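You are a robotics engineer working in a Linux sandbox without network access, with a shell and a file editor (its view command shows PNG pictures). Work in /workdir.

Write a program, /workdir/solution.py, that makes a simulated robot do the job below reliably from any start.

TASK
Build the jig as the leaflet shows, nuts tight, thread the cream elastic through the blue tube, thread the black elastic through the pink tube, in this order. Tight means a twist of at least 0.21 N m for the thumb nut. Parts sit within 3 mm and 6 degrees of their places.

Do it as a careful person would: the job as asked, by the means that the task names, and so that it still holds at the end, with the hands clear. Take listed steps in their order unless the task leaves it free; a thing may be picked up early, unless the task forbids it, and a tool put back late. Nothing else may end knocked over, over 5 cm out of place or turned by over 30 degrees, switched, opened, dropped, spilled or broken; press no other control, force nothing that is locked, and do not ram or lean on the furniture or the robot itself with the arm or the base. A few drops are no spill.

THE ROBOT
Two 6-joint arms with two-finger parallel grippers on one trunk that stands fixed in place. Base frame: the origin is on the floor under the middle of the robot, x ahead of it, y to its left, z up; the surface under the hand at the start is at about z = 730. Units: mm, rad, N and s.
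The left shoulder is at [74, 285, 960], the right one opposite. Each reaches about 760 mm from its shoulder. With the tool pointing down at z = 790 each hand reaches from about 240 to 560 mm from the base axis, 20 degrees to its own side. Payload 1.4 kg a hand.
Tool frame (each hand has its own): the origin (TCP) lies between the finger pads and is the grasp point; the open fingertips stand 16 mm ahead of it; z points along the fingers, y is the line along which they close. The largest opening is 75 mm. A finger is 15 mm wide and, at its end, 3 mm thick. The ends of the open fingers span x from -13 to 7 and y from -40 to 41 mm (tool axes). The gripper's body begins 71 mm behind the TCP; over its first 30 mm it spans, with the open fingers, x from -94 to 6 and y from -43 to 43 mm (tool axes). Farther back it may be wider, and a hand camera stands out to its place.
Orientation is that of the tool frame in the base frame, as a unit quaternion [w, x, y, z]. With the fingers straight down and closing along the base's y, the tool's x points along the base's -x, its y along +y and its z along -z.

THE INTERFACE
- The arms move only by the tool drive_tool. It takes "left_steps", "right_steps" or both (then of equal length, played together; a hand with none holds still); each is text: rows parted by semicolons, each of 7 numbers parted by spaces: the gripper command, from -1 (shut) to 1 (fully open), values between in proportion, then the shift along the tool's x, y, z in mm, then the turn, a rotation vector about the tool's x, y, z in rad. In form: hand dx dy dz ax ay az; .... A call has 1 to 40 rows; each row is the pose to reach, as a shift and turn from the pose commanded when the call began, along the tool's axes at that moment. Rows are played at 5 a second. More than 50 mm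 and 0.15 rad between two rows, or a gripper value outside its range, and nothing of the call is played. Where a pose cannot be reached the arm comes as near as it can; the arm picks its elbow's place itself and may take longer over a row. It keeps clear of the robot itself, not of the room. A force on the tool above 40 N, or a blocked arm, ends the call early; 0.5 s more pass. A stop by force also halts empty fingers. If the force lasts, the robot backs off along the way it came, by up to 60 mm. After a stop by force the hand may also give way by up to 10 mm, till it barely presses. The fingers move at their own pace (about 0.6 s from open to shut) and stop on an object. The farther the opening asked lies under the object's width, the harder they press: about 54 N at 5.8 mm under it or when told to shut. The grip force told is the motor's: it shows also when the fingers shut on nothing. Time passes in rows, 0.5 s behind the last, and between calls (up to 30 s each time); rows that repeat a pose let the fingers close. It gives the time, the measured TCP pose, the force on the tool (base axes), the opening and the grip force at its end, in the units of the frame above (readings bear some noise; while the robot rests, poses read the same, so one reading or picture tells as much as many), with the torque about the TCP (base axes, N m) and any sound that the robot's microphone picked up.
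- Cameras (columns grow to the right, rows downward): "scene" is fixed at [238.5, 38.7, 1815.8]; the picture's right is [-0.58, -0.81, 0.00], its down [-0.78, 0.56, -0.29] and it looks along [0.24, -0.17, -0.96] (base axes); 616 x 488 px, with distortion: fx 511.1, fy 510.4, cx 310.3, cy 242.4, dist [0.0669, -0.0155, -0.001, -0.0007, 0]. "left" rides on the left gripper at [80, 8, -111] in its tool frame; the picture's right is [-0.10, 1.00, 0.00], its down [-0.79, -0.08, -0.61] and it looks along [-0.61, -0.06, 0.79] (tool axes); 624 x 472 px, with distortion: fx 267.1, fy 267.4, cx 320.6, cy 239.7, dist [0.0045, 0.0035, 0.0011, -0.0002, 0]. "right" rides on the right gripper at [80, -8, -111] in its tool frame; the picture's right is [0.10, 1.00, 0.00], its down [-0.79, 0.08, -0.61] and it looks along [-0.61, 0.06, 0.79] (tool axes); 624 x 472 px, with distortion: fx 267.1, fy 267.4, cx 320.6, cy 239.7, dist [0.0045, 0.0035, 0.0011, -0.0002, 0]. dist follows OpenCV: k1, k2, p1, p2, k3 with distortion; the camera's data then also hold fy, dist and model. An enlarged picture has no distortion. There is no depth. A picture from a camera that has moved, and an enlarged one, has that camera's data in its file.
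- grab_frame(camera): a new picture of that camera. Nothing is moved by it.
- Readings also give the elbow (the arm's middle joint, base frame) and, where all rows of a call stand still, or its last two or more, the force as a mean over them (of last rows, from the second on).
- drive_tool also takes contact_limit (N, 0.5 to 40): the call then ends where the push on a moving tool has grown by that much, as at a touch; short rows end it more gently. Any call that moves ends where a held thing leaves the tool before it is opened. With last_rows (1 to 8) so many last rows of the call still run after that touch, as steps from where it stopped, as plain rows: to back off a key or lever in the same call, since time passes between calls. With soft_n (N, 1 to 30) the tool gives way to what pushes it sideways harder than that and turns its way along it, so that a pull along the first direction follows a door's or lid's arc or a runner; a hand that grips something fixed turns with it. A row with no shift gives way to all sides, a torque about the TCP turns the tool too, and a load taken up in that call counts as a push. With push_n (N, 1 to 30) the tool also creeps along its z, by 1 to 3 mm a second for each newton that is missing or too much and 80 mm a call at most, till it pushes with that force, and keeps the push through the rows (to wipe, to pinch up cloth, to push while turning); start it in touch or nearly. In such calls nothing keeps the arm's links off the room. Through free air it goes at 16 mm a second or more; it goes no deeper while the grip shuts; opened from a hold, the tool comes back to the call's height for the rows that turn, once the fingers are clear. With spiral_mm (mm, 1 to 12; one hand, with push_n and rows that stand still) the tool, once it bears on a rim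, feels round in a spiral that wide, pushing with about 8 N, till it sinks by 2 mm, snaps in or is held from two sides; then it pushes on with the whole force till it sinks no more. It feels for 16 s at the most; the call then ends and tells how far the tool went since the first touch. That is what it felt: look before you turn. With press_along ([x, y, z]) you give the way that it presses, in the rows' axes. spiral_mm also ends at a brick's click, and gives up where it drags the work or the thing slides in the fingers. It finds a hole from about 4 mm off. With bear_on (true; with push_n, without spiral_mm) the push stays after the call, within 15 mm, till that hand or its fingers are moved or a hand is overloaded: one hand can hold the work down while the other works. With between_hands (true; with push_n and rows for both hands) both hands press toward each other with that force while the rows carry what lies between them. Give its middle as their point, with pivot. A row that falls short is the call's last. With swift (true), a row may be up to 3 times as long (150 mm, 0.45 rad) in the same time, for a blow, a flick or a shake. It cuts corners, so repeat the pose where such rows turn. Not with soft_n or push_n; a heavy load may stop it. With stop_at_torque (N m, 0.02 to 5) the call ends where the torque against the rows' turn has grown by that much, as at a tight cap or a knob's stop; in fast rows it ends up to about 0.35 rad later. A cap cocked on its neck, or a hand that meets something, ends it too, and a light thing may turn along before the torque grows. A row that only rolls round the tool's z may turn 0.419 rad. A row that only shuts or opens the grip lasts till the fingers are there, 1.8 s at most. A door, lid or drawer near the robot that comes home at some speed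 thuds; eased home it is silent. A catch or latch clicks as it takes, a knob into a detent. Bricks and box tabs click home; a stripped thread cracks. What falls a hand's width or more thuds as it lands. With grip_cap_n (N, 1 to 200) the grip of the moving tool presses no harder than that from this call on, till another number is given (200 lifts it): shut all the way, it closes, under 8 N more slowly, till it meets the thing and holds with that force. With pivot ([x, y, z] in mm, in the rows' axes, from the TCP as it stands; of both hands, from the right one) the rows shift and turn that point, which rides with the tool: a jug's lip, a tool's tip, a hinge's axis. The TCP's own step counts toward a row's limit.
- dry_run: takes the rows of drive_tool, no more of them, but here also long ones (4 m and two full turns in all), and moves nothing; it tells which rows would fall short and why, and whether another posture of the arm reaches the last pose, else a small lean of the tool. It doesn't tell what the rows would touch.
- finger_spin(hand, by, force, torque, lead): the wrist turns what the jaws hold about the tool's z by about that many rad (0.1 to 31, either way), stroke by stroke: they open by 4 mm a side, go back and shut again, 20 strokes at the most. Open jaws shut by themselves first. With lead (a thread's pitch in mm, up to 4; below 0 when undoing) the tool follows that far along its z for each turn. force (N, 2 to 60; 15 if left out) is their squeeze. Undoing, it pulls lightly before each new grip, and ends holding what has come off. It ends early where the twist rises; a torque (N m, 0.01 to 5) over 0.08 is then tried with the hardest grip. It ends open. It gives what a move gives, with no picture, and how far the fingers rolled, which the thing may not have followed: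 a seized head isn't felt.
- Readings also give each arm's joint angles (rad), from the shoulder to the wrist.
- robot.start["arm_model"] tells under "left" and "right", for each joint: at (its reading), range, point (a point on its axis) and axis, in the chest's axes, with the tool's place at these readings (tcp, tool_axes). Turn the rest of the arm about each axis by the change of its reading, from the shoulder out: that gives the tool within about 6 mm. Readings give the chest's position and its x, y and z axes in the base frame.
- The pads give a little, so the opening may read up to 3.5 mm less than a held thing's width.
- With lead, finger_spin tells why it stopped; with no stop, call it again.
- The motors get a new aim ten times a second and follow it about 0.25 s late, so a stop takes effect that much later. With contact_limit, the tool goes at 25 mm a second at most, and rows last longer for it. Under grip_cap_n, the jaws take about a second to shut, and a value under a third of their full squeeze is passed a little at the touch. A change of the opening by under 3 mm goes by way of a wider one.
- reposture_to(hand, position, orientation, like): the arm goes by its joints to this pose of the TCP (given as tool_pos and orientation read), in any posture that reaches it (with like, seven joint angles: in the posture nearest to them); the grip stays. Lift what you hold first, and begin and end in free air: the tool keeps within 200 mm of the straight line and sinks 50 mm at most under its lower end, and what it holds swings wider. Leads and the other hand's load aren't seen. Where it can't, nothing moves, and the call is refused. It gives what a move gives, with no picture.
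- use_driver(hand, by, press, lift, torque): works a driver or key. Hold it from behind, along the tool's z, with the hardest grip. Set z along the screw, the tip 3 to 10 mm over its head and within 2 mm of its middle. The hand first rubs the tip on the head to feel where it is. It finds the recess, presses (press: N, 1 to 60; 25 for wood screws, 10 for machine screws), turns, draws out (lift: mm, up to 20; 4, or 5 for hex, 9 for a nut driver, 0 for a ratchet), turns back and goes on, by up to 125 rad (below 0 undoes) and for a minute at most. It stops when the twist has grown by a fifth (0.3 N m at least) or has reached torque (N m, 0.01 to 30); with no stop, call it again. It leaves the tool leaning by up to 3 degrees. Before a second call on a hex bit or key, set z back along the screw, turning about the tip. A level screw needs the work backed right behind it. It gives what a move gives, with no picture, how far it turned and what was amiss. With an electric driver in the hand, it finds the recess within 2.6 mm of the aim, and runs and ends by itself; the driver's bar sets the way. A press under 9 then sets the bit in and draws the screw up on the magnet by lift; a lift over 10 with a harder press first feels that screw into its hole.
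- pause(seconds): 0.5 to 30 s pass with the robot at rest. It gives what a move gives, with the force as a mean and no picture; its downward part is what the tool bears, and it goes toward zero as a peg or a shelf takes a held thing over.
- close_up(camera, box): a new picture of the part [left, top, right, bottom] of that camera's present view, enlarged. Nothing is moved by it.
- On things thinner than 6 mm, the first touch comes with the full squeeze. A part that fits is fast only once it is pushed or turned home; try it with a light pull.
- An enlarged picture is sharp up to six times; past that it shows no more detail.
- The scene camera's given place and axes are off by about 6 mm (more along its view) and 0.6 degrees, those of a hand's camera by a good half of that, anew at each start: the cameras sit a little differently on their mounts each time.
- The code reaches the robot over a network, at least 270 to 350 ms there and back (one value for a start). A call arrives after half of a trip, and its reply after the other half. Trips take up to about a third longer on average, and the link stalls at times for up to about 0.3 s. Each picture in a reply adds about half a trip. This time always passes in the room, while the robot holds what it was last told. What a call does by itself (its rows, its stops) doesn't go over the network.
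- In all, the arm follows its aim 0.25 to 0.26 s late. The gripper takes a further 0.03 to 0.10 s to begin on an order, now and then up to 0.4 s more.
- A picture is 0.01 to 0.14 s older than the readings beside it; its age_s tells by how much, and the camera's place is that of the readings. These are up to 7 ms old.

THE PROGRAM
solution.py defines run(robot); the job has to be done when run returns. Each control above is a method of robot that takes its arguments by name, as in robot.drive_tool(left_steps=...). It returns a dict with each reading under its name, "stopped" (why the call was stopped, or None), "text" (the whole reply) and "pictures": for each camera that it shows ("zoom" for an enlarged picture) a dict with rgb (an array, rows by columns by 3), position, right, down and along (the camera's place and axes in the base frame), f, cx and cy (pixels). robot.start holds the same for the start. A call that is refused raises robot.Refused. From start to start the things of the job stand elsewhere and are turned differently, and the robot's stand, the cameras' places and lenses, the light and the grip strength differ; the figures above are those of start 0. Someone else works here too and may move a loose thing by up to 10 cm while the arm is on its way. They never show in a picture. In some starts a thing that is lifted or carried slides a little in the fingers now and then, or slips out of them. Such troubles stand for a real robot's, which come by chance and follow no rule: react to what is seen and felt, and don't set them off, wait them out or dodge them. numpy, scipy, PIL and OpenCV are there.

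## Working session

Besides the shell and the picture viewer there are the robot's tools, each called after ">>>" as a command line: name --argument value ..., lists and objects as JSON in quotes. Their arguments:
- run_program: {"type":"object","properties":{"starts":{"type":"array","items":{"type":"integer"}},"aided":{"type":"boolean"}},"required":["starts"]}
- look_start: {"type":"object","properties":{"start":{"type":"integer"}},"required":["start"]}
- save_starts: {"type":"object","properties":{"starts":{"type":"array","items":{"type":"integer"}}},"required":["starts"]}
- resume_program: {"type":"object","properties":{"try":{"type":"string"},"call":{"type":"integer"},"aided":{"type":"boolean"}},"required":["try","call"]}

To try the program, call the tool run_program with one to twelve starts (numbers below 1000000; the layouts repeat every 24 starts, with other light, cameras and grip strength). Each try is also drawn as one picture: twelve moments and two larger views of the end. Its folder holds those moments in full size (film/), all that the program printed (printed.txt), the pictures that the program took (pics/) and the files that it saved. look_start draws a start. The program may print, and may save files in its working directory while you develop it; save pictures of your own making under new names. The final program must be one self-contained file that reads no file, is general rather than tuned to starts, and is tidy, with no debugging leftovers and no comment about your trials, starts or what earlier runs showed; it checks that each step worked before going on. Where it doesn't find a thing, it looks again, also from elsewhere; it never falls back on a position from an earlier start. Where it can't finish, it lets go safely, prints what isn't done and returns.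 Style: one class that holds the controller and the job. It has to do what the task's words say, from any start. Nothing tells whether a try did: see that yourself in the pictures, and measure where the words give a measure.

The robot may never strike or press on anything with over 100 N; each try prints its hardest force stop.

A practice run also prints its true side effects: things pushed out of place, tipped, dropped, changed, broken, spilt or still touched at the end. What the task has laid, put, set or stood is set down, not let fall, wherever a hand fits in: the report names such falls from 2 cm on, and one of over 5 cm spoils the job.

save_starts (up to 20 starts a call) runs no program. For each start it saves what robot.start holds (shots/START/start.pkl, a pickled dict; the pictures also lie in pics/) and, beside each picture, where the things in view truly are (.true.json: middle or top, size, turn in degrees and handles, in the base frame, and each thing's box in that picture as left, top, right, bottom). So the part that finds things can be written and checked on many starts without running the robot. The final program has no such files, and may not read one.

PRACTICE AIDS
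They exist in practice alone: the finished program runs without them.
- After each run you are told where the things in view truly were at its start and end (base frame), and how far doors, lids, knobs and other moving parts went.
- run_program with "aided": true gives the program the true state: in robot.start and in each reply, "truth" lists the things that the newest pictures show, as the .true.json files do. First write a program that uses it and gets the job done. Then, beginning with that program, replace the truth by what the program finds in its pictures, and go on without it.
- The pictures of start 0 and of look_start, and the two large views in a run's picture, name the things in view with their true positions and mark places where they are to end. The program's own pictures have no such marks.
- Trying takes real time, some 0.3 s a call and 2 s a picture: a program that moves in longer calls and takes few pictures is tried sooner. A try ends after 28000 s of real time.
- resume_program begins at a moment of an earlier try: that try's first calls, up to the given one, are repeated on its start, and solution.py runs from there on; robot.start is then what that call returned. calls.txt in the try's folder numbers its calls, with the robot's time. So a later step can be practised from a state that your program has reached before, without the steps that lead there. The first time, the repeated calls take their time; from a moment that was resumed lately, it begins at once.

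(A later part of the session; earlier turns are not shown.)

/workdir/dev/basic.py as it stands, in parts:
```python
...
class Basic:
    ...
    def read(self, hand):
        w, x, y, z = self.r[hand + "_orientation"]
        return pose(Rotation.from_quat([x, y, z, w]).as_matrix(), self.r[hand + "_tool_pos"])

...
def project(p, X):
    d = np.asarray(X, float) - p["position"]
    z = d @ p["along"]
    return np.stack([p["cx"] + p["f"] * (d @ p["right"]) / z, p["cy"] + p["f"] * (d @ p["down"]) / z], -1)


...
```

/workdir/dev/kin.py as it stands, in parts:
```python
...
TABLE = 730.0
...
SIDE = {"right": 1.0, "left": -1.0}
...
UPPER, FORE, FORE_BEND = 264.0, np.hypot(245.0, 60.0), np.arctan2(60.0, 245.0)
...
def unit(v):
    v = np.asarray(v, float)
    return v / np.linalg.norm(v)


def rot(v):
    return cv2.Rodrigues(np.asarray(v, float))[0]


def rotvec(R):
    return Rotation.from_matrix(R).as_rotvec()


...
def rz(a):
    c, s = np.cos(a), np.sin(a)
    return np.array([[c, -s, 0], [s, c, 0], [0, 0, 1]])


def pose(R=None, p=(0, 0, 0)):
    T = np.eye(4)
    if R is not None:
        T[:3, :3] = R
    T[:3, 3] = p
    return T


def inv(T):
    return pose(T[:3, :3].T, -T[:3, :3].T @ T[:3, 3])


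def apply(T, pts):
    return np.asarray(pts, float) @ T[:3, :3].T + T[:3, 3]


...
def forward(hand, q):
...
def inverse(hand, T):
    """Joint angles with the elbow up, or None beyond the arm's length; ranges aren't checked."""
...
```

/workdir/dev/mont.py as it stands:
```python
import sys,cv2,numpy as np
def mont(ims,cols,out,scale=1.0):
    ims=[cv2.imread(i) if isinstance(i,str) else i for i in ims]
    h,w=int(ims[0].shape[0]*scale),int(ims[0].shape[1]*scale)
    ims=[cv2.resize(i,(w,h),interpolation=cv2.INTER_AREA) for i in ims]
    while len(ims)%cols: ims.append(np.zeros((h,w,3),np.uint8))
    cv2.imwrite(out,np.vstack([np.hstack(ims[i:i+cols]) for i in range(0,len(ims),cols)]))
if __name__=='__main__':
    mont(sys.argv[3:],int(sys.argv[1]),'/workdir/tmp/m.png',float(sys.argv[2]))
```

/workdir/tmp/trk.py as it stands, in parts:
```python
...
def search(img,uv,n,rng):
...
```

>>> run_program --starts '[0,2,4,6]' --aided true

```text
start 0: the program ran to its end; ended at 59 s after 35 calls; force stops 0; side effects: none; picture: runs/009_start0/film.png
truly, at the start (base frame, mm): jig base middle [534.0, -174.0, 782.0], turned -151.0 degrees; bunched blue tube middle [587.0, -451.0, 754.0], turned -43.0 degrees; guide pipe middle [247.0, -346.0, 774.0], turned -130.0 degrees; clamp bar middle [340.0, -414.0, 736.0], turned -99.0 degrees; bunched pink tube middle [327.0, -129.0, 754.0], turned -94.0 degrees; guide pipe middle [534.0, -318.0, 774.0], turned -155.0 degrees; clamp bar middle [311.0, -485.0, 736.0], turned 121.0 degrees; thumb nut middle [442.0, -593.0, 738.0], turned -88.0 degrees; thumb nut middle [408.0, -327.0, 738.0], turned 112.0 degrees; cream elastic middle [367.0, 186.0, 732.0]; blue tube top [587.0, -451.0, 754.0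], turned -43.0 degrees; black elastic middle [459.0, 275.0, 731.0]; pink tube top [327.0, -129.0, 754.0], turned -94.0 degrees; bodkin middle [303.0, 64.0, 732.0], turned -108.0 degrees; bodkin middle [461.0, 136.0, 732.0], turned -80.0 degrees
truly, at the end (base frame, mm): jig base middle [534.0, -174.0, 782.0], turned -151.0 degrees; bunched blue tube middle [587.0, -451.0, 754.0], turned -43.0 degrees; guide pipe middle [247.0, -346.0, 774.0], turned -130.0 degrees; clamp bar middle [340.0, -414.0, 736.0], turned -99.0 degrees; bunched pink tube middle [327.0, -129.0, 754.0], turned -94.0 degrees; guide pipe middle [534.0, -318.0, 774.0], turned -155.0 degrees; clamp bar middle [311.0, -485.0, 736.0], turned 121.0 degrees; thumb nut middle [442.0, -593.0, 738.0], turned -88.0 degrees; thumb nut middle [408.0, -327.0, 738.0], turned 112.0 degrees; cream elastic middle [367.0, 186.0, 732.0]; blue tube top [587.0, -451.0, 754.0], turned -43.0 degrees; black elastic middle [459.0, 275.0, 731.0]; pink tube top [327.0, -129.0, 754.0], turned -94.0 degrees; bodkin middle [303.0, 64.0, 732.0], turned -108.0 degrees; bodkin middle [461.0, 136.0, 732.0], turned -80.0 degrees; leaflet middle [761.0, 22.0, 863.0], turned -94.0 degrees

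start 2: the program ran to its end; ended at 57 s after 35 calls; force stops 0; side effects: none; picture: runs/009_start2/film.png
truly, at the start (base frame, mm): jig base middle [571.0, -138.0, 782.0], turned 11.0 degrees; bunched blue tube middle [548.0, -446.0, 754.0], turned -93.0 degrees; guide pipe middle [348.0, -274.0, 774.0], turned 97.0 degrees; clamp bar middle [386.0, -441.0, 736.0], turned -171.0 degrees; bunched pink tube middle [555.0, -328.0, 754.0], turned 9.0 degrees; guide pipe middle [470.0, -403.0, 774.0], turned 106.0 degrees; clamp bar middle [442.0, -289.0, 736.0], turned 127.0 degrees; thumb nut middle [323.0, -65.0, 738.0], turned 99.0 degrees; thumb nut middle [371.0, -594.0, 738.0], turned 152.0 degrees; cream elastic middle [427.0, 233.0, 730.0]; blue tube top [548.0, -446.0, 754.0], turned -93.0 degrees; black elastic middle [484.0, 213.0, 732.0]; pink tube top [555.0, -328.0, 754.0], turned 9.0 degrees; bodkin middle [372.0, 106.0, 732.0], turned -104.0 degrees; bodkin middle [474.0, 75.0, 743.0], turned -85.0 degrees
truly, at the end (base frame, mm): jig base middle [571.0, -138.0, 782.0], turned 11.0 degrees; bunched blue tube middle [548.0, -446.0, 754.0], turned -93.0 degrees; guide pipe middle [348.0, -274.0, 774.0], turned 97.0 degrees; clamp bar middle [386.0, -441.0, 736.0], turned -171.0 degrees; bunched pink tube middle [555.0, -328.0, 754.0], turned 9.0 degrees; guide pipe middle [470.0, -403.0, 774.0], turned 106.0 degrees; clamp bar middle [442.0, -289.0, 736.0], turned 127.0 degrees; thumb nut middle [323.0, -65.0, 738.0], turned 99.0 degrees; thumb nut middle [371.0, -594.0, 738.0], turned 152.0 degrees; cream elastic middle [427.0, 233.0, 730.0]; blue tube top [548.0, -446.0, 754.0], turned -93.0 degrees; black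 elastic middle [484.0, 213.0, 732.0]; pink tube top [555.0, -328.0, 754.0], turned 9.0 degrees; bodkin middle [474.0, 75.0, 743.0], turned -85.0 degrees; bodkin middle [372.0, 106.0, 732.0], turned -104.0 degrees; leaflet middle [819.0, -112.0, 863.0], turned -94.0 degrees

start 4: the program ran to its end; ended at 56 s after 35 calls; force stops 0; side effects: none; picture: runs/009_start4/film.png
truly, at the start (base frame, mm): jig base middle [542.0, -175.0, 782.0], turned -105.0 degrees; bunched blue tube middle [299.0, -341.0, 754.0], turned -57.0 degrees; guide pipe middle [446.0, -338.0, 774.0], turned -127.0 degrees; clamp bar middle [277.0, -170.0, 736.0], turned 169.0 degrees; bunched pink tube middle [352.0, -594.0, 754.0], turned -79.0 degrees; guide pipe middle [272.0, -268.0, 774.0], turned -5.0 degrees; clamp bar middle [565.0, -412.0, 736.0], turned 90.0 degrees; thumb nut middle [710.0, -283.0, 738.0], turned 94.0 degrees; thumb nut middle [377.0, -87.0, 738.0], turned 161.0 degrees; cream elastic middle [347.0, 293.0, 726.0]; blue tube top [299.0, -341.0, 754.0], turned -57.0 degrees; black elastic middle [518.0, 236.0, 732.0]; pink tube top [352.0, -594.0, 754.0], turned -79.0 degrees; bodkin middle [334.0, 157.0, 740.0], turned -87.0 degrees; bodkin middle [491.0, 99.0, 732.0], turned -92.0 degrees
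truly, at the end (base frame, mm): jig base middle [542.0, -175.0, 782.0], turned -105.0 degrees; bunched blue tube middle [299.0, -341.0, 754.0], turned -57.0 degrees; guide pipe middle [446.0, -338.0, 774.0], turned -127.0 degrees; clamp bar middle [277.0, -170.0, 736.0], turned 169.0 degrees; bunched pink tube middle [352.0, -594.0, 754.0], turned -79.0 degrees; guide pipe middle [272.0, -268.0, 774.0], turned -5.0 degrees; clamp bar middle [565.0, -412.0, 736.0], turned 90.0 degrees; thumb nut middle [710.0, -283.0, 738.0], turned 94.0 degrees; thumb nut middle [377.0, -87.0, 738.0], turned 161.0 degrees; cream elastic middle [347.0, 293.0, 726.0]; blue tube top [299.0, -341.0, 754.0], turned -57.0 degrees; black elastic middle [518.0, 236.0, 732.0]; pink tube top [352.0, -594.0, 754.0], turned -79.0 degrees; bodkin middle [491.0, 99.0, 732.0], turned -92.0 degrees; leaflet middle [749.0, 37.0, 863.0], turned -90.0 degrees; bodkin middle [334.0, 157.0, 740.0], turned -87.0 degrees

start 6: the program ran to its end; ended at 59 s after 35 calls; force stops 0; side effects: none; picture: runs/009_start6/film.png
truly, at the start (base frame, mm): jig base middle [513.0, -216.0, 782.0], turned -84.0 degrees; bunched blue tube middle [448.0, -480.0, 754.0], turned 27.0 degrees; guide pipe middle [393.0, -257.0, 774.0], turned -134.0 degrees; clamp bar middle [507.0, -582.0, 736.0], turned -43.0 degrees; bunched pink tube middle [662.0, -80.0, 754.0], turned -106.0 degrees; guide pipe middle [384.0, -570.0, 774.0], turned -111.0 degrees; clamp bar middle [651.0, -371.0, 736.0], turned 164.0 degrees; thumb nut middle [427.0, -332.0, 738.0], turned -29.0 degrees; thumb nut middle [650.0, -265.0, 738.0], turned -32.0 degrees; cream elastic middle [576.0, 260.0, 663.0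]; blue tube top [448.0, -480.0, 754.0], turned 27.0 degrees; black elastic middle [547.0, 167.0, 733.0]; pink tube top [662.0, -80.0, 754.0], turned -106.0 degrees; bodkin middle [529.0, 30.0, 744.0], turned -88.0 degrees; bodkin middle [566.0, 134.0, 735.0], turned -93.0 degrees
truly, at the end (base frame, mm): jig base middle [513.0, -216.0, 782.0], turned -84.0 degrees; bunched blue tube middle [448.0, -480.0, 754.0], turned 27.0 degrees; guide pipe middle [393.0, -257.0, 774.0], turned -134.0 degrees; clamp bar middle [507.0, -582.0, 736.0], turned -43.0 degrees; bunched pink tube middle [662.0, -80.0, 754.0], turned -106.0 degrees; guide pipe middle [384.0, -570.0, 774.0], turned -111.0 degrees; clamp bar middle [651.0, -371.0, 736.0], turned 164.0 degrees; thumb nut middle [427.0, -332.0, 738.0], turned -29.0 degrees; thumb nut middle [650.0, -265.0, 738.0], turned -32.0 degrees; cream elastic middle [576.0, 260.0, 663.0]; blue tube top [448.0, -480.0, 754.0], turned 27.0 degrees; black elastic middle [547.0, 167.0, 733.0]; pink tube top [662.0, -80.0, 754.0], turned -106.0 degrees; bodkin middle [529.0, 30.0, 744.0], turned -88.0 degrees; bodkin middle [566.0, 134.0, 735.0], turned -93.0 degrees; leaflet middle [821.0, -63.0, 863.0], turned -94.0 degrees
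```

```bash
cd /workdir; for d in $(ls -d runs/* | tail -4); do echo $d; cat $d/log.txt $d/printed.txt; stat -c %y $d/solution.py $d/shots.pkl; done
```

```text
runs/009_start0
no right [ 485.965 -498.631  950.   ] -1.0
no right [ 538.173 -258.165  950.   ] -1.0
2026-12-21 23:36:54.469424938 +0000
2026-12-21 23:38:21.645153416 +0000
runs/009_start2
no right [ 485.965 -498.631  950.   ] -1.0
no right [ 538.173 -258.165  950.   ] -1.0
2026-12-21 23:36:56.459494877 +0000
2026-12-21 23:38:22.637153450 +0000
runs/009_start4
no right [ 485.965 -498.631  950.   ] -1.0
no right [ 538.173 -258.165  950.   ] -1.0
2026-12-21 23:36:55.595262781 +0000
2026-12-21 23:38:22.405153442 +0000
runs/009_start6
no right [ 485.965 -498.631  950.   ] -1.0
no right [ 538.173 -258.165  950.   ] -1.0
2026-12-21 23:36:59.643614994 +0000
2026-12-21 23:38:28.837153664 +0000
```

```bash
cd /workdir
python3 - <<'E'
import sys; sys.path.insert(0,'dev')
from mont import mont
import pickle
S=pickle.load(open('runs/009_start6/shots.pkl','rb'))
print([(s['cam'],s['tag']) for s in S])
mont([S[i]['pic']['rgb'][...,::-1] for i in (1,2,3,9,10,8)],3,'tmp/m.png')
E
```

```text
[('left', 'tips'), ('left', 'survey'), ('left', 'survey'), ('left', 'survey'), ('left', 'cal'), ('left', 'cal'), ('left', 'cal'), ('left', 'cal'), ('right', 'tips'), ('right', 'survey'), ('right', 'survey'), ('right', 'cal'), ('right', 'cal'), ('right', 'cal'), ('right', 'cal'), ('right', 'cal'), ('right', 'cal')]
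```

View /workdir/tmp/m.png

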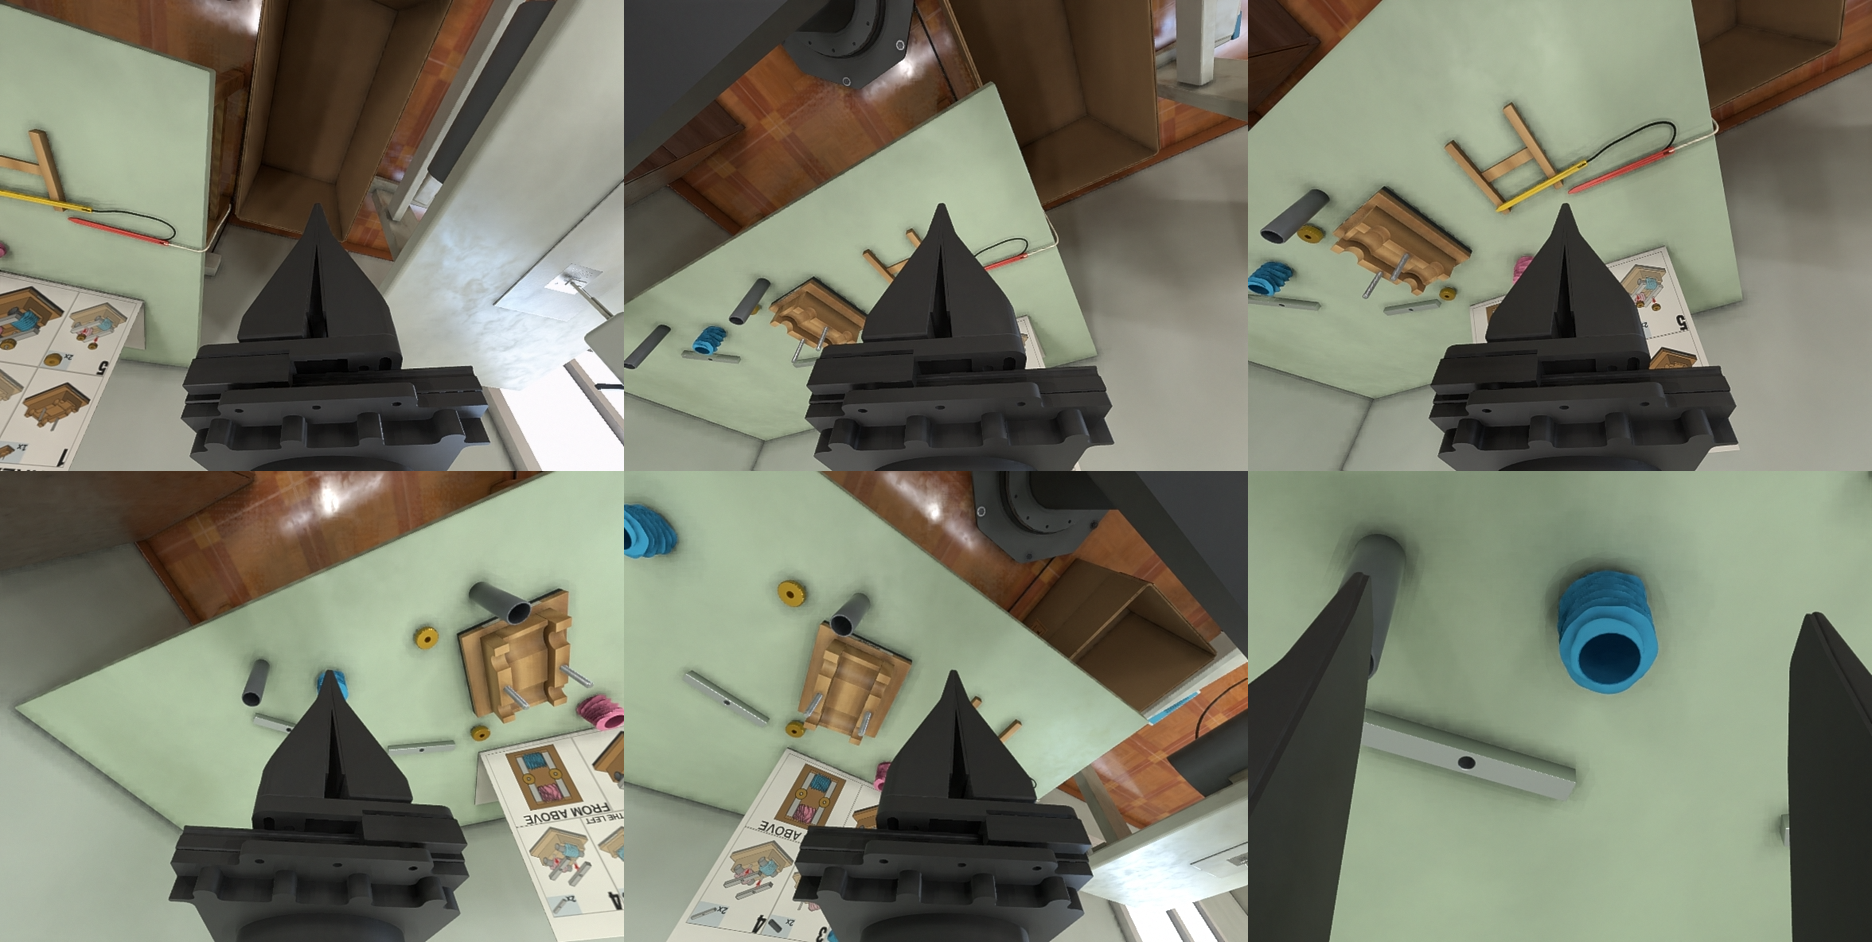

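```bash
cd /workdir; cat > dev/shapes.py <<'E'


# ---------------------------------------------------------------- the parts' shapes

def segment(a, b, n):
    """n samples along an edge, as rows of point and direction."""
    a, b = np.array(a, float), np.array(b, float)
    t = (np.arange(n) + 0.5) / n * 0.9 + 0.05
    return np.hstack([a + t[:, None] * (b - a), np.tile(unit(b - a), (n, 1))])


def circle(r, z, n, x=0.0):
    a = np.arange(n) * 2 * np.pi / n
    c, s, o = np.cos(a), np.sin(a), np.zeros(n)
    return np.stack([x + r * c, r * s, o + z, -s, c, o], 1)


def drum(r, z0, z1, x=0.0):
    return np.vstack([circle(r, z, 32, x)[:, :3] for z in (z0, z1)])


def box(a, b):
    return False, np.minimum(a, b).astype(float), np.maximum(a, b).astype(float)


def rod(r, z0, z1, x=0.0):
    return True, np.array([x - r, -r, z0], float), np.array([x + r, r, z1], float)


class Shape:
    """solids give occlusion and clearance; lines (creases, rims) and convex hulls give edges."""

    def __init__(self, solids, lines=(), hulls=(), colour=None, spacing=3.0):
        self.solids, self.hulls, self.colour, self.spacing = solids, hulls, colour, spacing
        self.lines = np.vstack(lines) if len(lines) else np.zeros((0, 6))
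        self.radius = max(np.linalg.norm(np.maximum(-lo, hi)) for _, lo, hi in solids)

    def outline(self, eye):
        """Samples of the hulls' silhouettes as seen from eye, running clockwise in a picture."""
        found = [np.zeros((0, 6))]
        for points in self.hulls:
            ahead = unit(points.mean(0) - eye)
            right = unit(np.cross(np.eye(3)[np.argmin(np.abs(ahead))], ahead))
            d = (points - eye) @ np.array([right, np.cross(ahead, right), ahead]).T
            flat = (1000 * d[:, :2] / np.maximum(d[:, 2:], 1.0)).astype(np.float32)
            ring = points[cv2.convexHull(flat, returnPoints=False)[:, 0]]
            step = np.roll(ring, -1, 0) - ring
            size = np.linalg.norm(step, axis=1)
            ends = np.cumsum(size)
            s = np.arange(self.spacing / 2, ends[-1], self.spacing)
            i = np.searchsorted(ends, s)
            along = step[i] / size[i, None]
            found.append(np.hstack([ring[i] + along * (s - ends[i] + size[i])[:, None], along]))
        return np.vstack(found)

    def hides(self, points, eye, shrink):
        """Which points lie behind the solids, seen from eye."""
        ray = eye - points
        ray = np.where(np.abs(ray) < 1e-6, 1e-6, ray)
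        hidden = np.zeros(len(points), bool)
        for is_round, lo, hi in self.solids:
            a, b = (lo + shrink - points) / ray, (hi - shrink - points) / ray
            enter, leave = np.minimum(a, b).max(1), np.maximum(a, b).min(1)
            if is_round:
                o, d = points[:, :2] - (lo + hi)[:2] / 2, ray[:, :2]
                dd, od = (d * d).sum(1), (o * d).sum(1)
                root = od * od - dd * ((o * o).sum(1) - ((hi[0] - lo[0]) / 2 - shrink) ** 2)
                half = np.sqrt(np.maximum(root, 0))
                enter, leave = np.maximum(enter, (-od - half) / dd), np.minimum(leave, (-od + half) / dd)
            hidden |= (enter < leave) & (leave > 0) & (enter < 1)
        return hidden

    def distance(self, points):
        """Signed distance of the points from the solids."""
        best = np.full(len(points), np.inf)
        for is_round, lo, hi in self.solids:
            off = np.abs(points - (lo + hi) / 2)
            if is_round:
                d = np.stack([np.hypot(off[:, 0], off[:, 1]) - (hi[0] - lo[0]) / 2,
                              off[:, 2] - (hi[2] - lo[2]) / 2], 1)
            else:
                d = off - (hi - lo) / 2
            best = np.minimum(best, np.linalg.norm(np.maximum(d, 0), axis=1) + np.minimum(d.max(1), 0))
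        return best


AXIS_Z, LANE_Y, STUD_X, STUD_TOP = 58.0, 45.0, 34.5, 104.0
RAIL_IN, RAIL_OUT = 26.0, 43.0


def base_shape():
    """The jig base: origin under its middle, x along the pipes, the FRONT label toward -y."""
    solids = [box((-65, -80, 0), (65, 80, 20)), box((-43, -70, 0), (43, 70, 35.5)),
              box((-43, -27.3, 0), (43, 27.3, 44))]
    lines, hulls = [], []
    arc = np.linspace(-1.35, 1.35, 8)
    for s in (-1, 1):
        solids += [box((-43, s * 62.8, 0), (43, s * 70, 44)), box((s * 26, -70, 0), (s * 43, 70, 45.3)),
                   box((s * 26, -32.4, 0), (s * 43, 32.4, 58)), rod(4, 0, STUD_TOP, s * STUD_X)]
        hulls.append(np.vstack([drum(3.9, 60, STUD_TOP - 0.8, s * STUD_X), drum(3.2, 61, STUD_TOP, s * STUD_X)]))
        for z in (0.3, 10, 19.8):
            lines += [segment((s * 65, -80, z), (s * 65, 80, z), 20), segment((-65, s * 80, z), (65, s * 80, z), 16)]
        lines += [segment((s * 43, -70, 20), (s * 43, 70, 20), 10), segment((-43, s * 70, 20), (43, s * 70, 20), 6)]
        lines += [segment((-26, s * y, 44), (26, s * y, 44), 8) for y in (27.3, 62.9, 70)]
        lines += [segment((s * x, -32.4, 58), (s * x, 32.4, 58), 16) for x in (26.1, 42.9)]
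        for t in (-1, 1):
            solids.append(box((s * 26, t * 57.8, 0), (s * 43, t * 70, 58)))
            lines.append(segment((s * 65, t * 80, 0), (s * 65, t * 80, 20), 4))
            lines += [segment((s * 26, t * y, 58), (s * 43, t * y, 58), 4) for y in (32.4, 57.8, 70)]
            for x in (26.1, 42.9):
                lines += [segment((s * x, t * 70, 20), (s * x, t * 70, 58), 6),
                          segment((s * x, t * 57.8, 58), (s * x, t * 70, 58), 3),
                          np.stack([0 * arc + s * x, t * LANE_Y + 12.7 * np.sin(arc), 58 - 12.7 * np.cos(arc),
                                    0 * arc, np.cos(arc), np.sin(arc)], 1)]
    return Shape(solids, lines, hulls)


def bar_shape():
    lines = []
    for s in (-1, 1):
        lines.append(circle(4.6, s * 6, 20))
        for t in (-1, 1):
            lines += [segment((-62.5, s * 7.8, t * 5.9), (62.5, s * 7.8, t * 5.9), 28),
                      segment((s * 62.4, -8, t * 5.9), (s * 62.4, 8, t * 5.9), 6)]
    return Shape([box((-62.5, -8, -6), (62.5, 8, 6))], lines)


def tube_shape(colour):
    return Shape([rod(22, -24, 24)], [circle(14, z, 36) for z in (-24, 24)],
                 [np.vstack([drum(21.5, -21, 21), drum(18, -24, 24)])], colour)


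def bodkin_shape(colour):
    """The point is toward +x."""
    sections = [(-75, 3, 1.5), (-73, 4, 2.5), (62, 4, 2.5), (75, 1.0, 1.0)]
    hull = [(x, s * w * a, t * h * b) for x, w, h in sections for s in (-1, 1) for t in (-1, 1)
            for a, b in ((1, 0.55), (0.72, 1))]
    return Shape([box((-75, -4, -2.5), (75, 4, 2.5))], hulls=[np.array(hull)], colour=colour, spacing=2.0)


SHAPES = {
    "base": base_shape(),
    "blue": tube_shape("blue"),
    "pink": tube_shape("pink"),
    "pipe": Shape([rod(12.5, -44, 44)], [circle(10.6, z, 24) for z in (-44, 44)], [drum(12.45, -44, 44)]),
    "bar": bar_shape(),
    "nut": Shape([rod(15, -2, 8), rod(8.5, -8, 0)], [circle(4.15, z, 24) for z in (-8, 8)],
                 [np.vstack([drum(14.75, -1.3, 7.2), drum(14, -2, 8)])], "yellow", spacing=2.0),
    "red": bodkin_shape("red"),
    "yellow": bodkin_shape("yellow"),
}

# A finger in slices along the tool's z: z, its back edge's x, its thickness.
FINGER = np.array([(16, -6, 3), (0, -20, 7.5), (-22, -42, 15), (-36, -60, 23), (-48, -94, 27), (-65, -94, 27)], float)


def gripper_hulls(opening):
    """Convex pieces of the gripper that its own camera sees."""
    pieces = [[(x, y, z) for x in (-94, 8) for y in (-47, 47) for z in (-58, -92)],
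              [(x, y, z) for x in (-74, -10) for y in (-32, 32) for z in (-85, -135)]]
    for s in (-1, 1):
        for pair in zip(FINGER, FINGER[1:]):
            pieces.append([(x, s * (opening / 2 + y), z) for z, back, thick in pair
                           for x in (back, 7) for y in (0, thick)])
    return [np.array(p, float) for p in pieces]
E
cat > dev/vision.py <<'E'


# ---------------------------------------------------------------- pictures and model fitting

def ramp(x, lo, hi):
    return np.clip((x - lo) / (hi - lo), 0, 1)


def twist(d):
    return pose(rot(d[3:]), d[:3])


def untwist(T):
    return np.r_[T[:3, 3], rotvec(T[:3, :3])]


def camera_pose(picture):
    u, _, vt = np.linalg.svd(np.array([picture["right"], picture["down"], picture["along"]]).T)
    return pose(u @ vt, picture["position"])


class View:
    """One undistorted picture of a hand camera. cam is the camera's pose in the base frame."""

    def __init__(self, picture, hand, joints, opening, mount, cam, table=None):
        self.rgb, self.f = picture["rgb"], picture["f"]
        self.centre = np.array([picture["cx"], picture["cy"]])
        self.size = np.array(self.rgb.shape[1::-1])
        self.hand, self.joints, self.cam, self.mount = hand, joints, cam, mount
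        self.soft = float(np.clip(self.f / 900, 0.6, 1.3))
        self.log = np.log(cv2.GaussianBlur(self.rgb.astype(np.float32), (0, 0), self.soft) + 10)
        self.own = np.zeros(self.rgb.shape[:2], np.uint8)
        for hull in gripper_hulls(opening):
            uv = np.clip(self.pixels(apply(inv(mount), hull)), -2e4, 2e4)
            cv2.fillConvexPoly(self.own, cv2.convexHull(uv.astype(np.int32)), 1)
        self.own = cv2.dilate(self.own, np.ones((2 * int(self.f / 150) + 3,) * 2, np.uint8))
        self.table = self.table_tint() if table is None else table
        self.maps = {}

    @property
    def tool(self):
        return self.cam @ inv(self.mount)

    def pixels(self, in_camera):
        return self.centre + self.f * in_camera[..., :2] / np.maximum(in_camera[..., 2:], 1.0)

    def project(self, points):
        return self.pixels(apply(inv(self.cam), points))

    def rays(self, uv):
        d = (np.asarray(uv, float) - self.centre) / self.f
        return np.concatenate([d, np.ones_like(d[..., :1])], -1) @ self.cam[:3, :3].T

    def on_level(self, uv, z):
        d = self.rays(uv)
        return self.cam[:3, 3] + d * ((z - self.cam[2, 3]) / np.minimum(d[..., 2:], -1e-3))

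    def open_at(self, uv, border=3):
        inside = ((uv >= border) & (uv < self.size - 1 - border)).all(-1)
        return inside & (self.at(self.own, uv) == 0)

    def at(self, image, uv):
        ij = np.clip(np.rint(uv), 0, self.size - 1).astype(int)
        return image[ij[..., 1], ij[..., 0]]

    def table_tint(self):
        """The green table top's colour, as log ratios of red and blue to green."""
        tint = (self.log[..., [0, 2]] - self.log[..., 1:2])[self.own == 0]
        green = (tint[:, 0] < -0.03) & (tint[:, 0] > -0.4) & (tint[:, 1] < -0.08) & (tint.sum(1) < -0.2)
        return np.median(tint[green], 0) if green.sum() > 500 else np.array([-0.11, -0.21])

    def colour(self, name):
        """How much (0 to 1) each pixel looks like that colour, judged against the table's."""
        if name not in self.maps:
            a = self.log[..., 0] - self.log[..., 1] - self.table[0]
            b = self.log[..., 2] - self.log[..., 1] - self.table[1]
            self.maps[name] = {
                "table": lambda: ramp(np.hypot(a, b), 0.13, 0.06),
                "blue": lambda: ramp(b - a, 0.3, 0.75) * ramp(-a, 0.05, 0.25),
                "pink": lambda: ramp(a, 0.2, 0.5) * ramp(b, 0.1, 0.3),
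                "red": lambda: ramp(a, 0.45, 0.9) * ramp(a - b, 0.4, 0.7) * ramp(b, -0.15, 0.05),
                "yellow": lambda: ramp(-b, 0.25, 0.65) * ramp(-b - a, -0.12, 0.12),
                "wood": lambda: ramp(a, 0.18, 0.3) * ramp(-b, -0.05, 0.05) * ramp(a + b, -0.12, 0.05),
                "grey": lambda: ramp(a + b, 0.07, 0.17) * ramp(a, 0.27, 0.2) * ramp(a, -0.1, -0.03),
            }[name]().astype(np.float32)
        return self.maps[name]

    def field(self):
        """Edge directions as a complex field at twice their angle, of length 1 on clear edges."""
        if "field" not in self.maps:
            gx, gy = (cv2.Sobel(self.log, cv2.CV_32F, i, 1 - i) / 8 for i in (1, 0))
            total = (gx * gx + gy * gy).sum(2) + (0.025 / self.soft) ** 2
            pair = np.dstack([(gx * gx - gy * gy).sum(2) / total, 2 * (gx * gy).sum(2) / total])
            pair[self.own > 0] = 0
            self.maps["field"] = cv2.GaussianBlur(pair, (0, 0), 1.2 * self.soft).view(np.complex64)[..., 0]
        return self.maps["field"]

    def edges_near(self, image, uv, normal, reach, least):
        """Offset along each normal of the likeliest edge within reach, and whether there is one."""
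        gap = max(0.5, reach / 16)
        s = np.arange(-int(reach / gap) - 3, int(reach / gap) + 4) * gap
        side = normal[:, ::-1] * [-1, 1]
        profile = 0
        for k in (-1.5, 0, 1.5):
            grid = (uv[:, None] + s[:, None] * normal[:, None] + k * self.soft * side[:, None]).astype(np.float32)
            profile = profile + cv2.remap(image, grid[..., 0], grid[..., 1], cv2.INTER_LINEAR,
                                          borderMode=cv2.BORDER_REPLICATE) / 3
        drop = (profile[:, :-2] - profile[:, 2:]) * self.soft / min(2 * gap, 2.5 * self.soft)
        g, s = (np.linalg.norm(drop, axis=2) if drop.ndim == 3 else drop), s[1:-1]
        peak = (g[:, 1:-1] >= g[:, 2:]) & (g[:, 1:-1] > g[:, :-2]) & (g[:, 1:-1] > least)
        merit = peak * np.minimum(g[:, 1:-1], 6 * least) * np.exp(-(s[1:-1] / reach) ** 2)
        row, i = np.arange(len(uv)), merit.argmax(1) + 1
        before, top, after = g[row, i - 1], g[row, i], g[row, i + 1]
        fine = np.clip(0.5 * (before - after) / np.minimum(before - 2 * top + after, -1e-9), -0.5, 0.5)
        return s[i] + gap * fine, merit.max(1) > 0


class Fit:
    """A shape's pose from its edges. score: share of the visible edge samples that were matched."""

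    def __init__(self, T, score=0.0, count=0, cover=0.0, information=None):
        self.T, self.score, self.count, self.cover, self.information = T, score, count, cover, information


def visible_edges(view, shape, T, others=()):
    """Edge samples (shape's frame), their pixels and outward normals, which are outline, share seen."""
    local = inv(view.cam) @ T
    eye = inv(local)[:3, 3]
    lines = shape.lines[~shape.hides(shape.lines[:, :3], eye, 0.3)]
    outline = shape.outline(eye)
    if len(shape.hulls) > 1:
        outline = outline[(np.abs(outline[:, 5]) > 0.5) | (outline[:, 2] > STUD_TOP - 2)]
        outline = outline[~shape.hides(outline[:, :3], eye, 0.5)]
    edges = np.vstack([lines, outline])
    near = apply(local, edges[:, :3])
    uv = view.pixels(near)
    along = view.pixels(apply(local, edges[:, :3] + edges[:, 3:] * 0.1)) - uv
    length = np.linalg.norm(along, axis=1)
    normal = along[:, ::-1] * [1, -1] / np.maximum(length, 1e-9)[:, None]
    usable = length * near[:, 2] > 0.02 * view.f
    seen = usable & view.open_at(uv) & (near[:, 2] > 20)
    for other, place in others:
        back = inv(place)
        seen &= ~other.hides(apply(back @ T, edges[:, :3]), apply(back, view.cam[:3, 3]), -0.7)
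    is_outline = np.arange(len(edges)) >= len(lines)
    return edges[seen, :3], uv[seen], normal[seen], is_outline[seen], seen.sum() / max(usable.sum(), 1)


def refine(views, shape, T, sigma, reach, others=()):
    """Fit the pose, within sigma (mm and rad, the shape's axes) of T; reach (mm) bounds the edge search."""
    start, prior = T, 1 / np.square(sigma)
    fit = Fit(T)
    for stage in range(7):
        span = reach * 0.62 ** stage
        matched, count, cover = [], 0, 0.0
        for view in views:
            P, uv, normal, is_outline, seen = visible_edges(view, shape, T, others)
            if len(P) < 6:
                continue
            scale = view.f / np.median(apply(inv(view.cam) @ T, P)[:, 2])
            loose = np.where(is_outline & (shape.colour in ("blue", "pink")), max(1.2 * scale, 1.0), 0.0)
            pixels = max(span * scale, 2.5 * view.soft)
            offset, found = view.edges_near(view.log, uv, normal, pixels, 0.016)
            if shape.colour and is_outline.any():
                offset[is_outline], found[is_outline] = view.edges_near(
                    view.colour(shape.colour), uv[is_outline], normal[is_outline], pixels + 2 * loose.max(), 0.05)
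            noise = np.maximum(max(0.7 * view.soft, 0.2 * scale), loose)
            matched.append((view, P[found], (uv + offset[:, None] * normal)[found], normal[found], noise[found],
                            np.maximum(noise[found], pixels / 4)))
            count, cover = count + len(P), max(cover, seen)
        if not matched:
            return Fit(T)
        for _ in range(3):
            H, g, hits = np.zeros((6, 6)), np.zeros(6), 0
            for view, P, target, normal, noise, width in matched:
                local = inv(view.cam) @ T
                X = apply(local, P)
                r = ((view.pixels(X) - target) * normal).sum(1)
                pull = np.column_stack([normal, -(normal * X[:, :2]).sum(1) / X[:, 2]]) * view.f / X[:, 2:]
                pull = pull @ local[:3, :3]
                J = np.hstack([pull, np.cross(P, pull)])
                w = 1 / (1 + (r / width) ** 2) ** 2 / (4 * noise ** 2)
                H, g, hits = H + (J.T * w) @ J, g + J.T @ (w * r), hits + (np.abs(r) < 1.5 * noise).sum()
            T = T @ twist(-np.linalg.solve(H + np.diag(prior), g + prior * untwist(inv(start) @ T)))
        fit = Fit(T, hits / count, count, cover, H)
    return fit


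def best_shift(view, shape, T, reach, others=(), level=False):
    """Slide the shape over the picture by up to reach (mm) to where edges agree best: merit, pose."""
    P, uv, normal, _, _ = visible_edges(view, shape, T, others)
    if len(P) < 6:
        return 0.0, T
    middle = apply(T, P.mean(0))
    depth = apply(inv(view.cam), middle)[2]
    n = int(min(reach * view.f / depth, 120)) + 1
    field = np.pad(view.field(), n)
    total = np.zeros((2 * n + 1,) * 2, np.complex64)
    weights = ((normal[:, 0] - 1j * normal[:, 1]) ** 2).astype(np.complex64)
    for (u, v), w in zip(np.rint(uv).astype(int), weights):
        total += w * field[v:v + 2 * n + 1, u:u + 2 * n + 1]
    v, u = np.unravel_index(total.real.argmax(), total.shape)
    goal = view.project(middle) + [u - n, v - n]
    moved = view.on_level(goal, middle[2]) if level else view.cam[:3, 3] + depth * view.rays(goal)
    return total.real.max() / len(P), pose(T[:3, :3], T[:3, 3] + moved - middle)


def colour_share(view, shape, T, name, others=()):
    """Mean of a colour map a little inside the shape's outline, and a little outside it."""
    corners = np.vstack(shape.hulls) if shape.hulls else shape.lines[:, :3]
    ring = cv2.convexHull(view.project(apply(T, corners)).astype(np.float32))
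    inside = np.zeros_like(view.own)
    cv2.fillConvexPoly(inside, np.clip(ring, -2e4, 2e4).astype(np.int32), 1)
    n = max(1, int(1.5 * view.f / np.linalg.norm(T[:3, 3] - view.cam[:3, 3])))
    grow = [cv2.dilate(inside, np.ones((2 * k + 1,) * 2, np.uint8)) for k in (n + 1, 2 * n + 3)]
    core = cv2.erode(inside, np.ones((2 * n + 1,) * 2, np.uint8))
    image = view.log[..., 1] if name == "light" else view.colour(name)
    return [float(image[m].mean()) if m.any() else 0.0
            for m in ((core > 0) & (view.own == 0), (grow[1] > grow[0]) & (view.own == 0))]
E
cat > dev/calib.py <<'E'


# ---------------------------------------------------------------- self-calibration

class Calibration:
    """Kalman filter over each arm's joint offsets, sag and camera mount, and the jig base's place.

    The base stands level on the table, so every sight of it tells how the camera truly lies.
    """

    FIRST = {"right": 0, "left": 15}
    SPREAD = np.r_[np.radians([0.7, 1.0, 1.0, 2.5, 2.5, 3.0]), np.radians([0.5, 0.5, 0.3]),
                   [3.5] * 3, np.radians([0.35] * 3)]
    PLAY = np.radians([0.12, 0.12, 0.12, 0.15, 0.15, 0.2])

    def __init__(self, mounts):
        self.given = mounts
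        self.x = np.zeros(33)
        self.P = np.diag(np.r_[self.SPREAD, self.SPREAD, 1e3, 1e3, 3.0] ** 2)

    def offsets(self, hand, q, x=None):
        x = (self.x if x is None else x)[self.FIRST[hand]:]
        hand_arm = np.cos(q[1] + q[2] + q[3] - np.pi / 2) * np.sin(q[4])
        fore_arm = 0.7 * np.cos(q[1] + q[2] - np.pi / 2 - FORE_BEND) + 0.3 * hand_arm
        return x[:6] + np.r_[0, x[6:9] * [0.9 * np.sin(q[1]) + 0.6 * fore_arm, fore_arm, hand_arm], 0, 0]

    def tool(self, hand, q, x=None):
        """The true tool pose at these joint readings."""
        return forward(hand, q + self.offsets(hand, q, x))

    def readings(self, hand, T):
        """The joint readings at which the tool truly has this pose, or None."""
        q = inverse(hand, T)
        return None if q is None else q - self.offsets(hand, q - self.offsets(hand, q))

    def mount(self, hand, x=None):
        x = (self.x if x is None else x)[self.FIRST[hand]:]
        return pose(rot(x[12:15]) @ self.given[hand][:3, :3], self.given[hand][:3, 3] + x[9:12])

    def camera(self, hand, q, x=None):
        return self.tool(hand, q, x) @ self.mount(hand, x)

    def base(self, x=None):
        x = self.x if x is None else x
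        return pose(rz(x[32]), [x[30], x[31], TABLE])

    def set_base(self, T, spread=30.0):
        self.x[30:] = T[0, 3], T[1, 3], np.arctan2(T[1, 0], T[0, 0])
        self.P[30:, :], self.P[:, 30:] = 0, 0
        self.P[30:, 30:] = np.diag([spread, spread, spread / 100]) ** 2

    def update(self, hand, misfit, noise, gate):
        """Take in one observation, unless it lies more than gate standard deviations off."""
        x, first = self.x.copy(), self.FIRST[hand]
        for _ in range(3):
            r, J = misfit(x), np.zeros((len(noise), 33))
            for i in [*range(first, first + 15), 30, 31, 32]:
                J[:, i] = (misfit(x + 1e-4 * np.eye(33)[i]) - r) / 1e-4
            spin = J[:, first:first + 6] * self.PLAY
            S = J @ self.P @ J.T + noise + spin @ spin.T
            surprise = r + J @ (self.x - x)
            K = self.P @ J.T @ np.linalg.inv(S)
            x = self.x - K @ surprise
        distance = np.sqrt(surprise @ np.linalg.solve(S, surprise))
        if distance < gate:
            self.x, self.P = x, self.P - K @ S @ K.T
        return distance

    def see_base(self, view, fit):
        seen = inv(view.cam) @ fit.T
        noise = np.linalg.inv(fit.information / 4 + 1e-4 * np.eye(6))
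        noise += np.diag([0.3] * 3 + [0.001] * 3) ** 2
        return self.update(
            view.hand, lambda x: untwist(inv(seen) @ inv(self.camera(view.hand, view.joints, x)) @ self.base(x)),
            noise, 7.0)

    def see_point(self, hand, in_camera, in_tool, spread):
        return self.update(hand, lambda x: apply(self.mount(hand, x), in_camera) - in_tool,
                           np.eye(3) * spread ** 2, 5.0)
E
cat > dev/load.py <<'E'
import sys,pickle,time,glob
sys.path.insert(0,'/workdir/dev')
from mont import mont
for _f in ('kin','shapes','vision','calib'): exec(compile(open(f'/workdir/dev/{_f}.py').read(),_f+'.py','exec'))
import os
if os.path.exists('/workdir/dev/detect.py'): exec(compile(open('/workdir/dev/detect.py').read(),'detect.py','exec'))
np.set_printoptions(precision=2,suppress=True,linewidth=170)
def rd(r,h):
    w,x,y,z=r[h+'_orientation']; return pose(Rotation.from_quat([x,y,z,w]).as_matrix(),r[h+'_tool_pos'])
_M={h:[] for h in SIDE}
for _i in range(12):
    _s=pickle.load(open(f'/workdir/shots/{_i}/start.pkl','rb'))
    for _h in SIDE: _M[_h].append(inv(rd(_s,_h))@camera_pose(_s['pictures'][_h]))
MOUNT={h:pose(Rotation.from_matrix(np.array(_M[h])[:,:3,:3]).mean().as_matrix(),np.mean(_M[h],0)[:3,3]) for h in SIDE}
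def mkview(s,cal,table=None):
    h=s['cam']; q=inverse(h,camera_pose(s['pic'])@inv(MOUNT[h]))
    return View(s['pic'],h,q,s['read'][h+'_width'],cal.mount(h),cal.camera(h,q),table)
def overlay(v,items,own=True):
    im=v.rgb[...,::-1].copy()
    if own: cv2.drawContours(im,cv2.findContours(v.own,cv2.RETR_LIST,cv2.CHAIN_APPROX_NONE)[0],-1,(255,0,255),1)
    for sh,T in items:
        for u in visible_edges(v,sh,T)[1]: cv2.circle(im,tuple((u*16).astype(int)),12,(0,0,255) if sh.colour=='yellow' else (0,255,255),-1,cv2.LINE_AA,4)
    return im
def truthT(t): return pose(rz(np.radians(t['yaw'])),[*t['centre'][:2],730 if t['name']=='jig base' else t['centre'][2]])
E
cat > tmp/t1.py <<'E'
exec(open('/workdir/dev/load.py').read())
print(MOUNT, np.std(_M['right'],0)[:3,3])
out={}
for d in sorted(glob.glob('runs/009_*')):
    S=pickle.load(open(d+'/shots.pkl','rb')); cal=Calibration(MOUNT)
    TB=truthT([t for s in S for t in s['truth'] if t['name']=='jig base'][0]); cal.set_base(TB); print(d)
    for h in ('right','left'):
      for s in S:
        if s['tag']!='cal' or s['cam']!=h: continue
        t0=time.time(); v=mkview(s,cal); m,T=best_shift(v,SHAPES['base'],cal.base(),35)
        f=refine([v],SHAPES['base'],T,[15]*3+[.06]*3,7); f=refine([v],SHAPES['base'],f.T,[15]*3+[.06]*3,2)
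        e=untwist(inv(cal.base())@f.T)*[1,1,1,57.3,57.3,57.3]
        print(' ',h,'%.2f %.2f %d'%(m,f.score,f.count),e,'d %.1f'%cal.see_base(v,f),'%.2fs'%(time.time()-t0))
      x=cal.x[cal.FIRST[h]:]; print('   dq',np.degrees(x[:9]),'mount',x[9:12],np.degrees(x[12:15]),'base',untwist(inv(TB)@cal.base())[[0,1,5]]*[1,1,57.3])
    pickle.dump((cal.x,cal.P),open(d+'/cal.pkl','wb'))
E
python3 tmp/t1.py
```

```text
{'right': array([[   0.1 ,   -0.79,   -0.61,   80.22],
       [   1.  ,    0.08,    0.06,   -7.89],
       [  -0.  ,   -0.61,    0.79, -110.41],
       [   0.  ,    0.  ,    0.  ,    1.  ]]), 'left': array([[  -0.1 ,   -0.79,   -0.61,   80.36],
       [   1.  ,   -0.08,   -0.06,    7.93],
       [   0.  ,   -0.61,    0.79, -111.18],
       [   0.  ,    0.  ,    0.  ,    1.  ]])} [0.95 0.86 0.18]
runs/009_start0
  right 0.23 0.32 398 [-2.3  -2.94 15.3  -1.12  1.63 -2.03] d 1.5 0.36s
  right 0.30 0.81 475 [-13.53   2.39  -1.38  -0.34   2.04  -2.15] d 7.2 0.34s
  right 0.33 0.38 426 [-3.35  5.62  0.44  0.86 -0.24 -0.95] d 2.6 0.27s
  right 0.39 0.79 425 [-6.56 -3.48 -5.8   0.01  1.32 -1.31] d 7.8 0.26s
  right 0.56 0.78 418 [-7.86 -0.42 -1.33 -0.51  2.61 -1.3 ] d 6.6 0.30s
  right 0.57 0.87 435 [-0.86 -0.98  2.98  0.81  2.02 -0.35] d 5.2 0.33s
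   dq [ 0.   -0.48  1.04  1.54  0.62 -3.49  1.3   0.08 -0.03] mount [ 0.95 -1.8  -1.02] [-0.65 -0.25 -0.01] base [15.78 -0.72 -0.71]
  left 0.28 0.78 450 [-23.69 -21.66 -13.26  -2.49  -2.18   1.82] d 4.7 0.36s
  left 0.62 0.83 417 [ 4.63  3.6   0.57 -0.29 -0.15  0.  ] d 2.6 0.30s
  left 0.72 0.85 351 [-0.44 -1.3   0.23 -0.16  0.01 -0.36] d 1.6 0.23s
  left 0.71 0.68 434 [ 2.76  0.67  0.17  0.21 -0.02  0.09] d 1.6 0.28s
   dq [ 2.65 -0.26  0.51 -3.2   0.51 -1.17 -0.09  0.09 -0.03] mount [-4.12 -5.28  2.54] [-0.13 -0.05  0.14] base [16.72 10.95 -2.27]
runs/009_start2
  right 0.51 0.77 399 [ 3.41  3.67  4.01  0.6  -0.5  -0.63] d 0.3 0.27s
  right 0.58 0.79 436 [ 1.94 -2.83 -0.14  0.32 -0.08  0.27] d 1.4 0.36s
  right 0.61 0.87 473 [-3.57  4.27 -2.57 -0.32  0.86  0.98] d 2.1 0.27s
  right 0.74 0.79 428 [ 0.57  2.58  0.82  0.13 -0.52  0.39] d 2.1 0.25s
  right 0.73 0.83 474 [-0.55  1.82  0.61  0.04 -0.    0.17] d 1.1 0.36s
  right 0.73 0.86 445 [-0.76 -0.87  1.36  0.08  0.56 -0.24] d 2.6 0.28s
   dq [ 0.01  0.22 -0.04  0.46  0.05 -1.06  0.13  0.04  0.16] mount [ 3.11 -3.3  -2.96] [-0.17 -0.17  0.06] base [-4.6   0.76  0.53]
  left 0.38 0.80 457 [12.37 -4.62 12.53 -0.38 -1.22  1.96] d 1.6 0.27s
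  left 0.76 0.80 461 [ 0.23  2.16 -3.51  0.21  0.32  0.02] d 1.6 0.36s
  left 0.62 0.84 445 [-2.1  -2.93  1.55 -0.21 -0.09 -0.41] d 1.5 0.27s
  left 0.72 0.79 445 [-0.89 -1.1   2.63 -0.28 -0.08  0.26] d 1.9 0.25s
   dq [-0.35  0.19  0.3   0.55 -1.98 -1.65 -0.04  0.01  0.  ] mount [4.6  1.08 2.99] [0.16 0.08 0.  ] base [-4.21 -2.4   0.16]
runs/009_start4
  right 0.27 0.31 426 [  2.93  -3.32 -25.21  -0.79   0.49  -1.09] d 3.6 0.28s
  right 0.30 0.70 399 [ 3.25 -4.86 11.76 -3.23  1.18 -3.74] d 10.7 0.29s
  right 0.25 0.30 443 [-7.14  6.25  4.22  0.74  1.45 -1.03] d 3.5 0.25s
  right 0.24 0.28 435 [ 0.85 -7.1  -8.61  0.38 -0.24 -0.99] d 6.3 0.25s
  right 0.26 0.31 413 [ -2.16 -19.77   8.88  -0.35  -1.29  -1.65] d 16.4 0.24s
  right 0.27 0.34 417 [10.4  -7.11  2.78 -1.81 -1.86 -1.4 ] d 7.1 0.34s
   dq [ 0.12 -2.04 -1.01  3.86  1.28 -0.25 -0.82 -0.3  -0.02] mount [-11.07  -4.59  -5.62] [-0.01 -0.44  0.08] base [12.09  1.12 -2.31]
  left 0.40 0.81 438 [13.05  9.4  29.22  3.97 -3.09  0.72] d 3.0 0.30s
  left 0.60 0.81 456 [-4.82 -1.36 -3.41 -0.26  0.03 -0.16] d 2.1 0.27s
  left 0.64 0.79 463 [ 3.93 -3.31 -0.23  0.18  0.03 -0.27] d 2.3 0.27s
  left 0.61 0.73 397 [ 1.13 -0.34  3.02 -0.05  0.06  0.34] d 3.0 0.23s
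   dq [-0.51  0.62 -0.23  4.29  1.45  0.53  0.04 -0.12  0.04] mount [3.18 0.94 3.82] [ 0.11  0.12 -0.03] base [-2.69 -9.42  0.06]
runs/009_start6
  right 0.32 0.74 400 [-2.51  0.27 -2.47  0.18  1.76 -2.69] d 1.0 0.23s
  right 0.58 0.80 470 [-0.28  6.04  2.81  0.05 -0.71  0.2 ] d 1.6 0.25s
  right 0.65 0.84 483 [-3.41 -1.73  1.34  0.18 -0.05  0.45] d 2.1 0.32s
  right 0.76 0.79 404 [-2.45 -0.76  0.34 -0.06  0.24  0.33] d 1.6 0.31s
  right 0.73 0.85 485 [-1.97  0.23 -0.27  0.09  0.27  0.31] d 1.3 0.33s
  right 0.75 0.83 478 [ 1.01 -1.34  0.86 -0.49  0.27 -0.35] d 2.6 0.33s
   dq [ 0.03  0.18 -0.06 -0.   -0.76 -3.12  0.14  0.04  0.13] mount [-3.88 -3.38 -2.9 ] [0.05 0.11 0.03] base [-1.51  0.47  0.38]
  left 0.49 0.78 450 [ 3.53  0.11  6.68  0.49 -0.59 -2.07] d 1.2 0.26s
  left 0.74 0.87 420 [ 3.19 -2.08 -1.45 -0.16  0.01 -0.18] d 1.8 0.34s
  left 0.77 0.83 448 [ 0.51 -2.52  0.68 -0.1   0.06 -0.42] d 1.6 0.36s
  left 0.69 0.74 438 [ 0.83 -2.97  3.05 -0.15 -0.03  0.17] d 3.5 0.35s
   dq [ 0.24  0.31  0.07  0.43  1.08  1.68 -0.09 -0.03  0.01] mount [-1.75 -0.9   4.17] [-0.14 -0.08 -0.  ] base [1.09 0.99 0.01]
```

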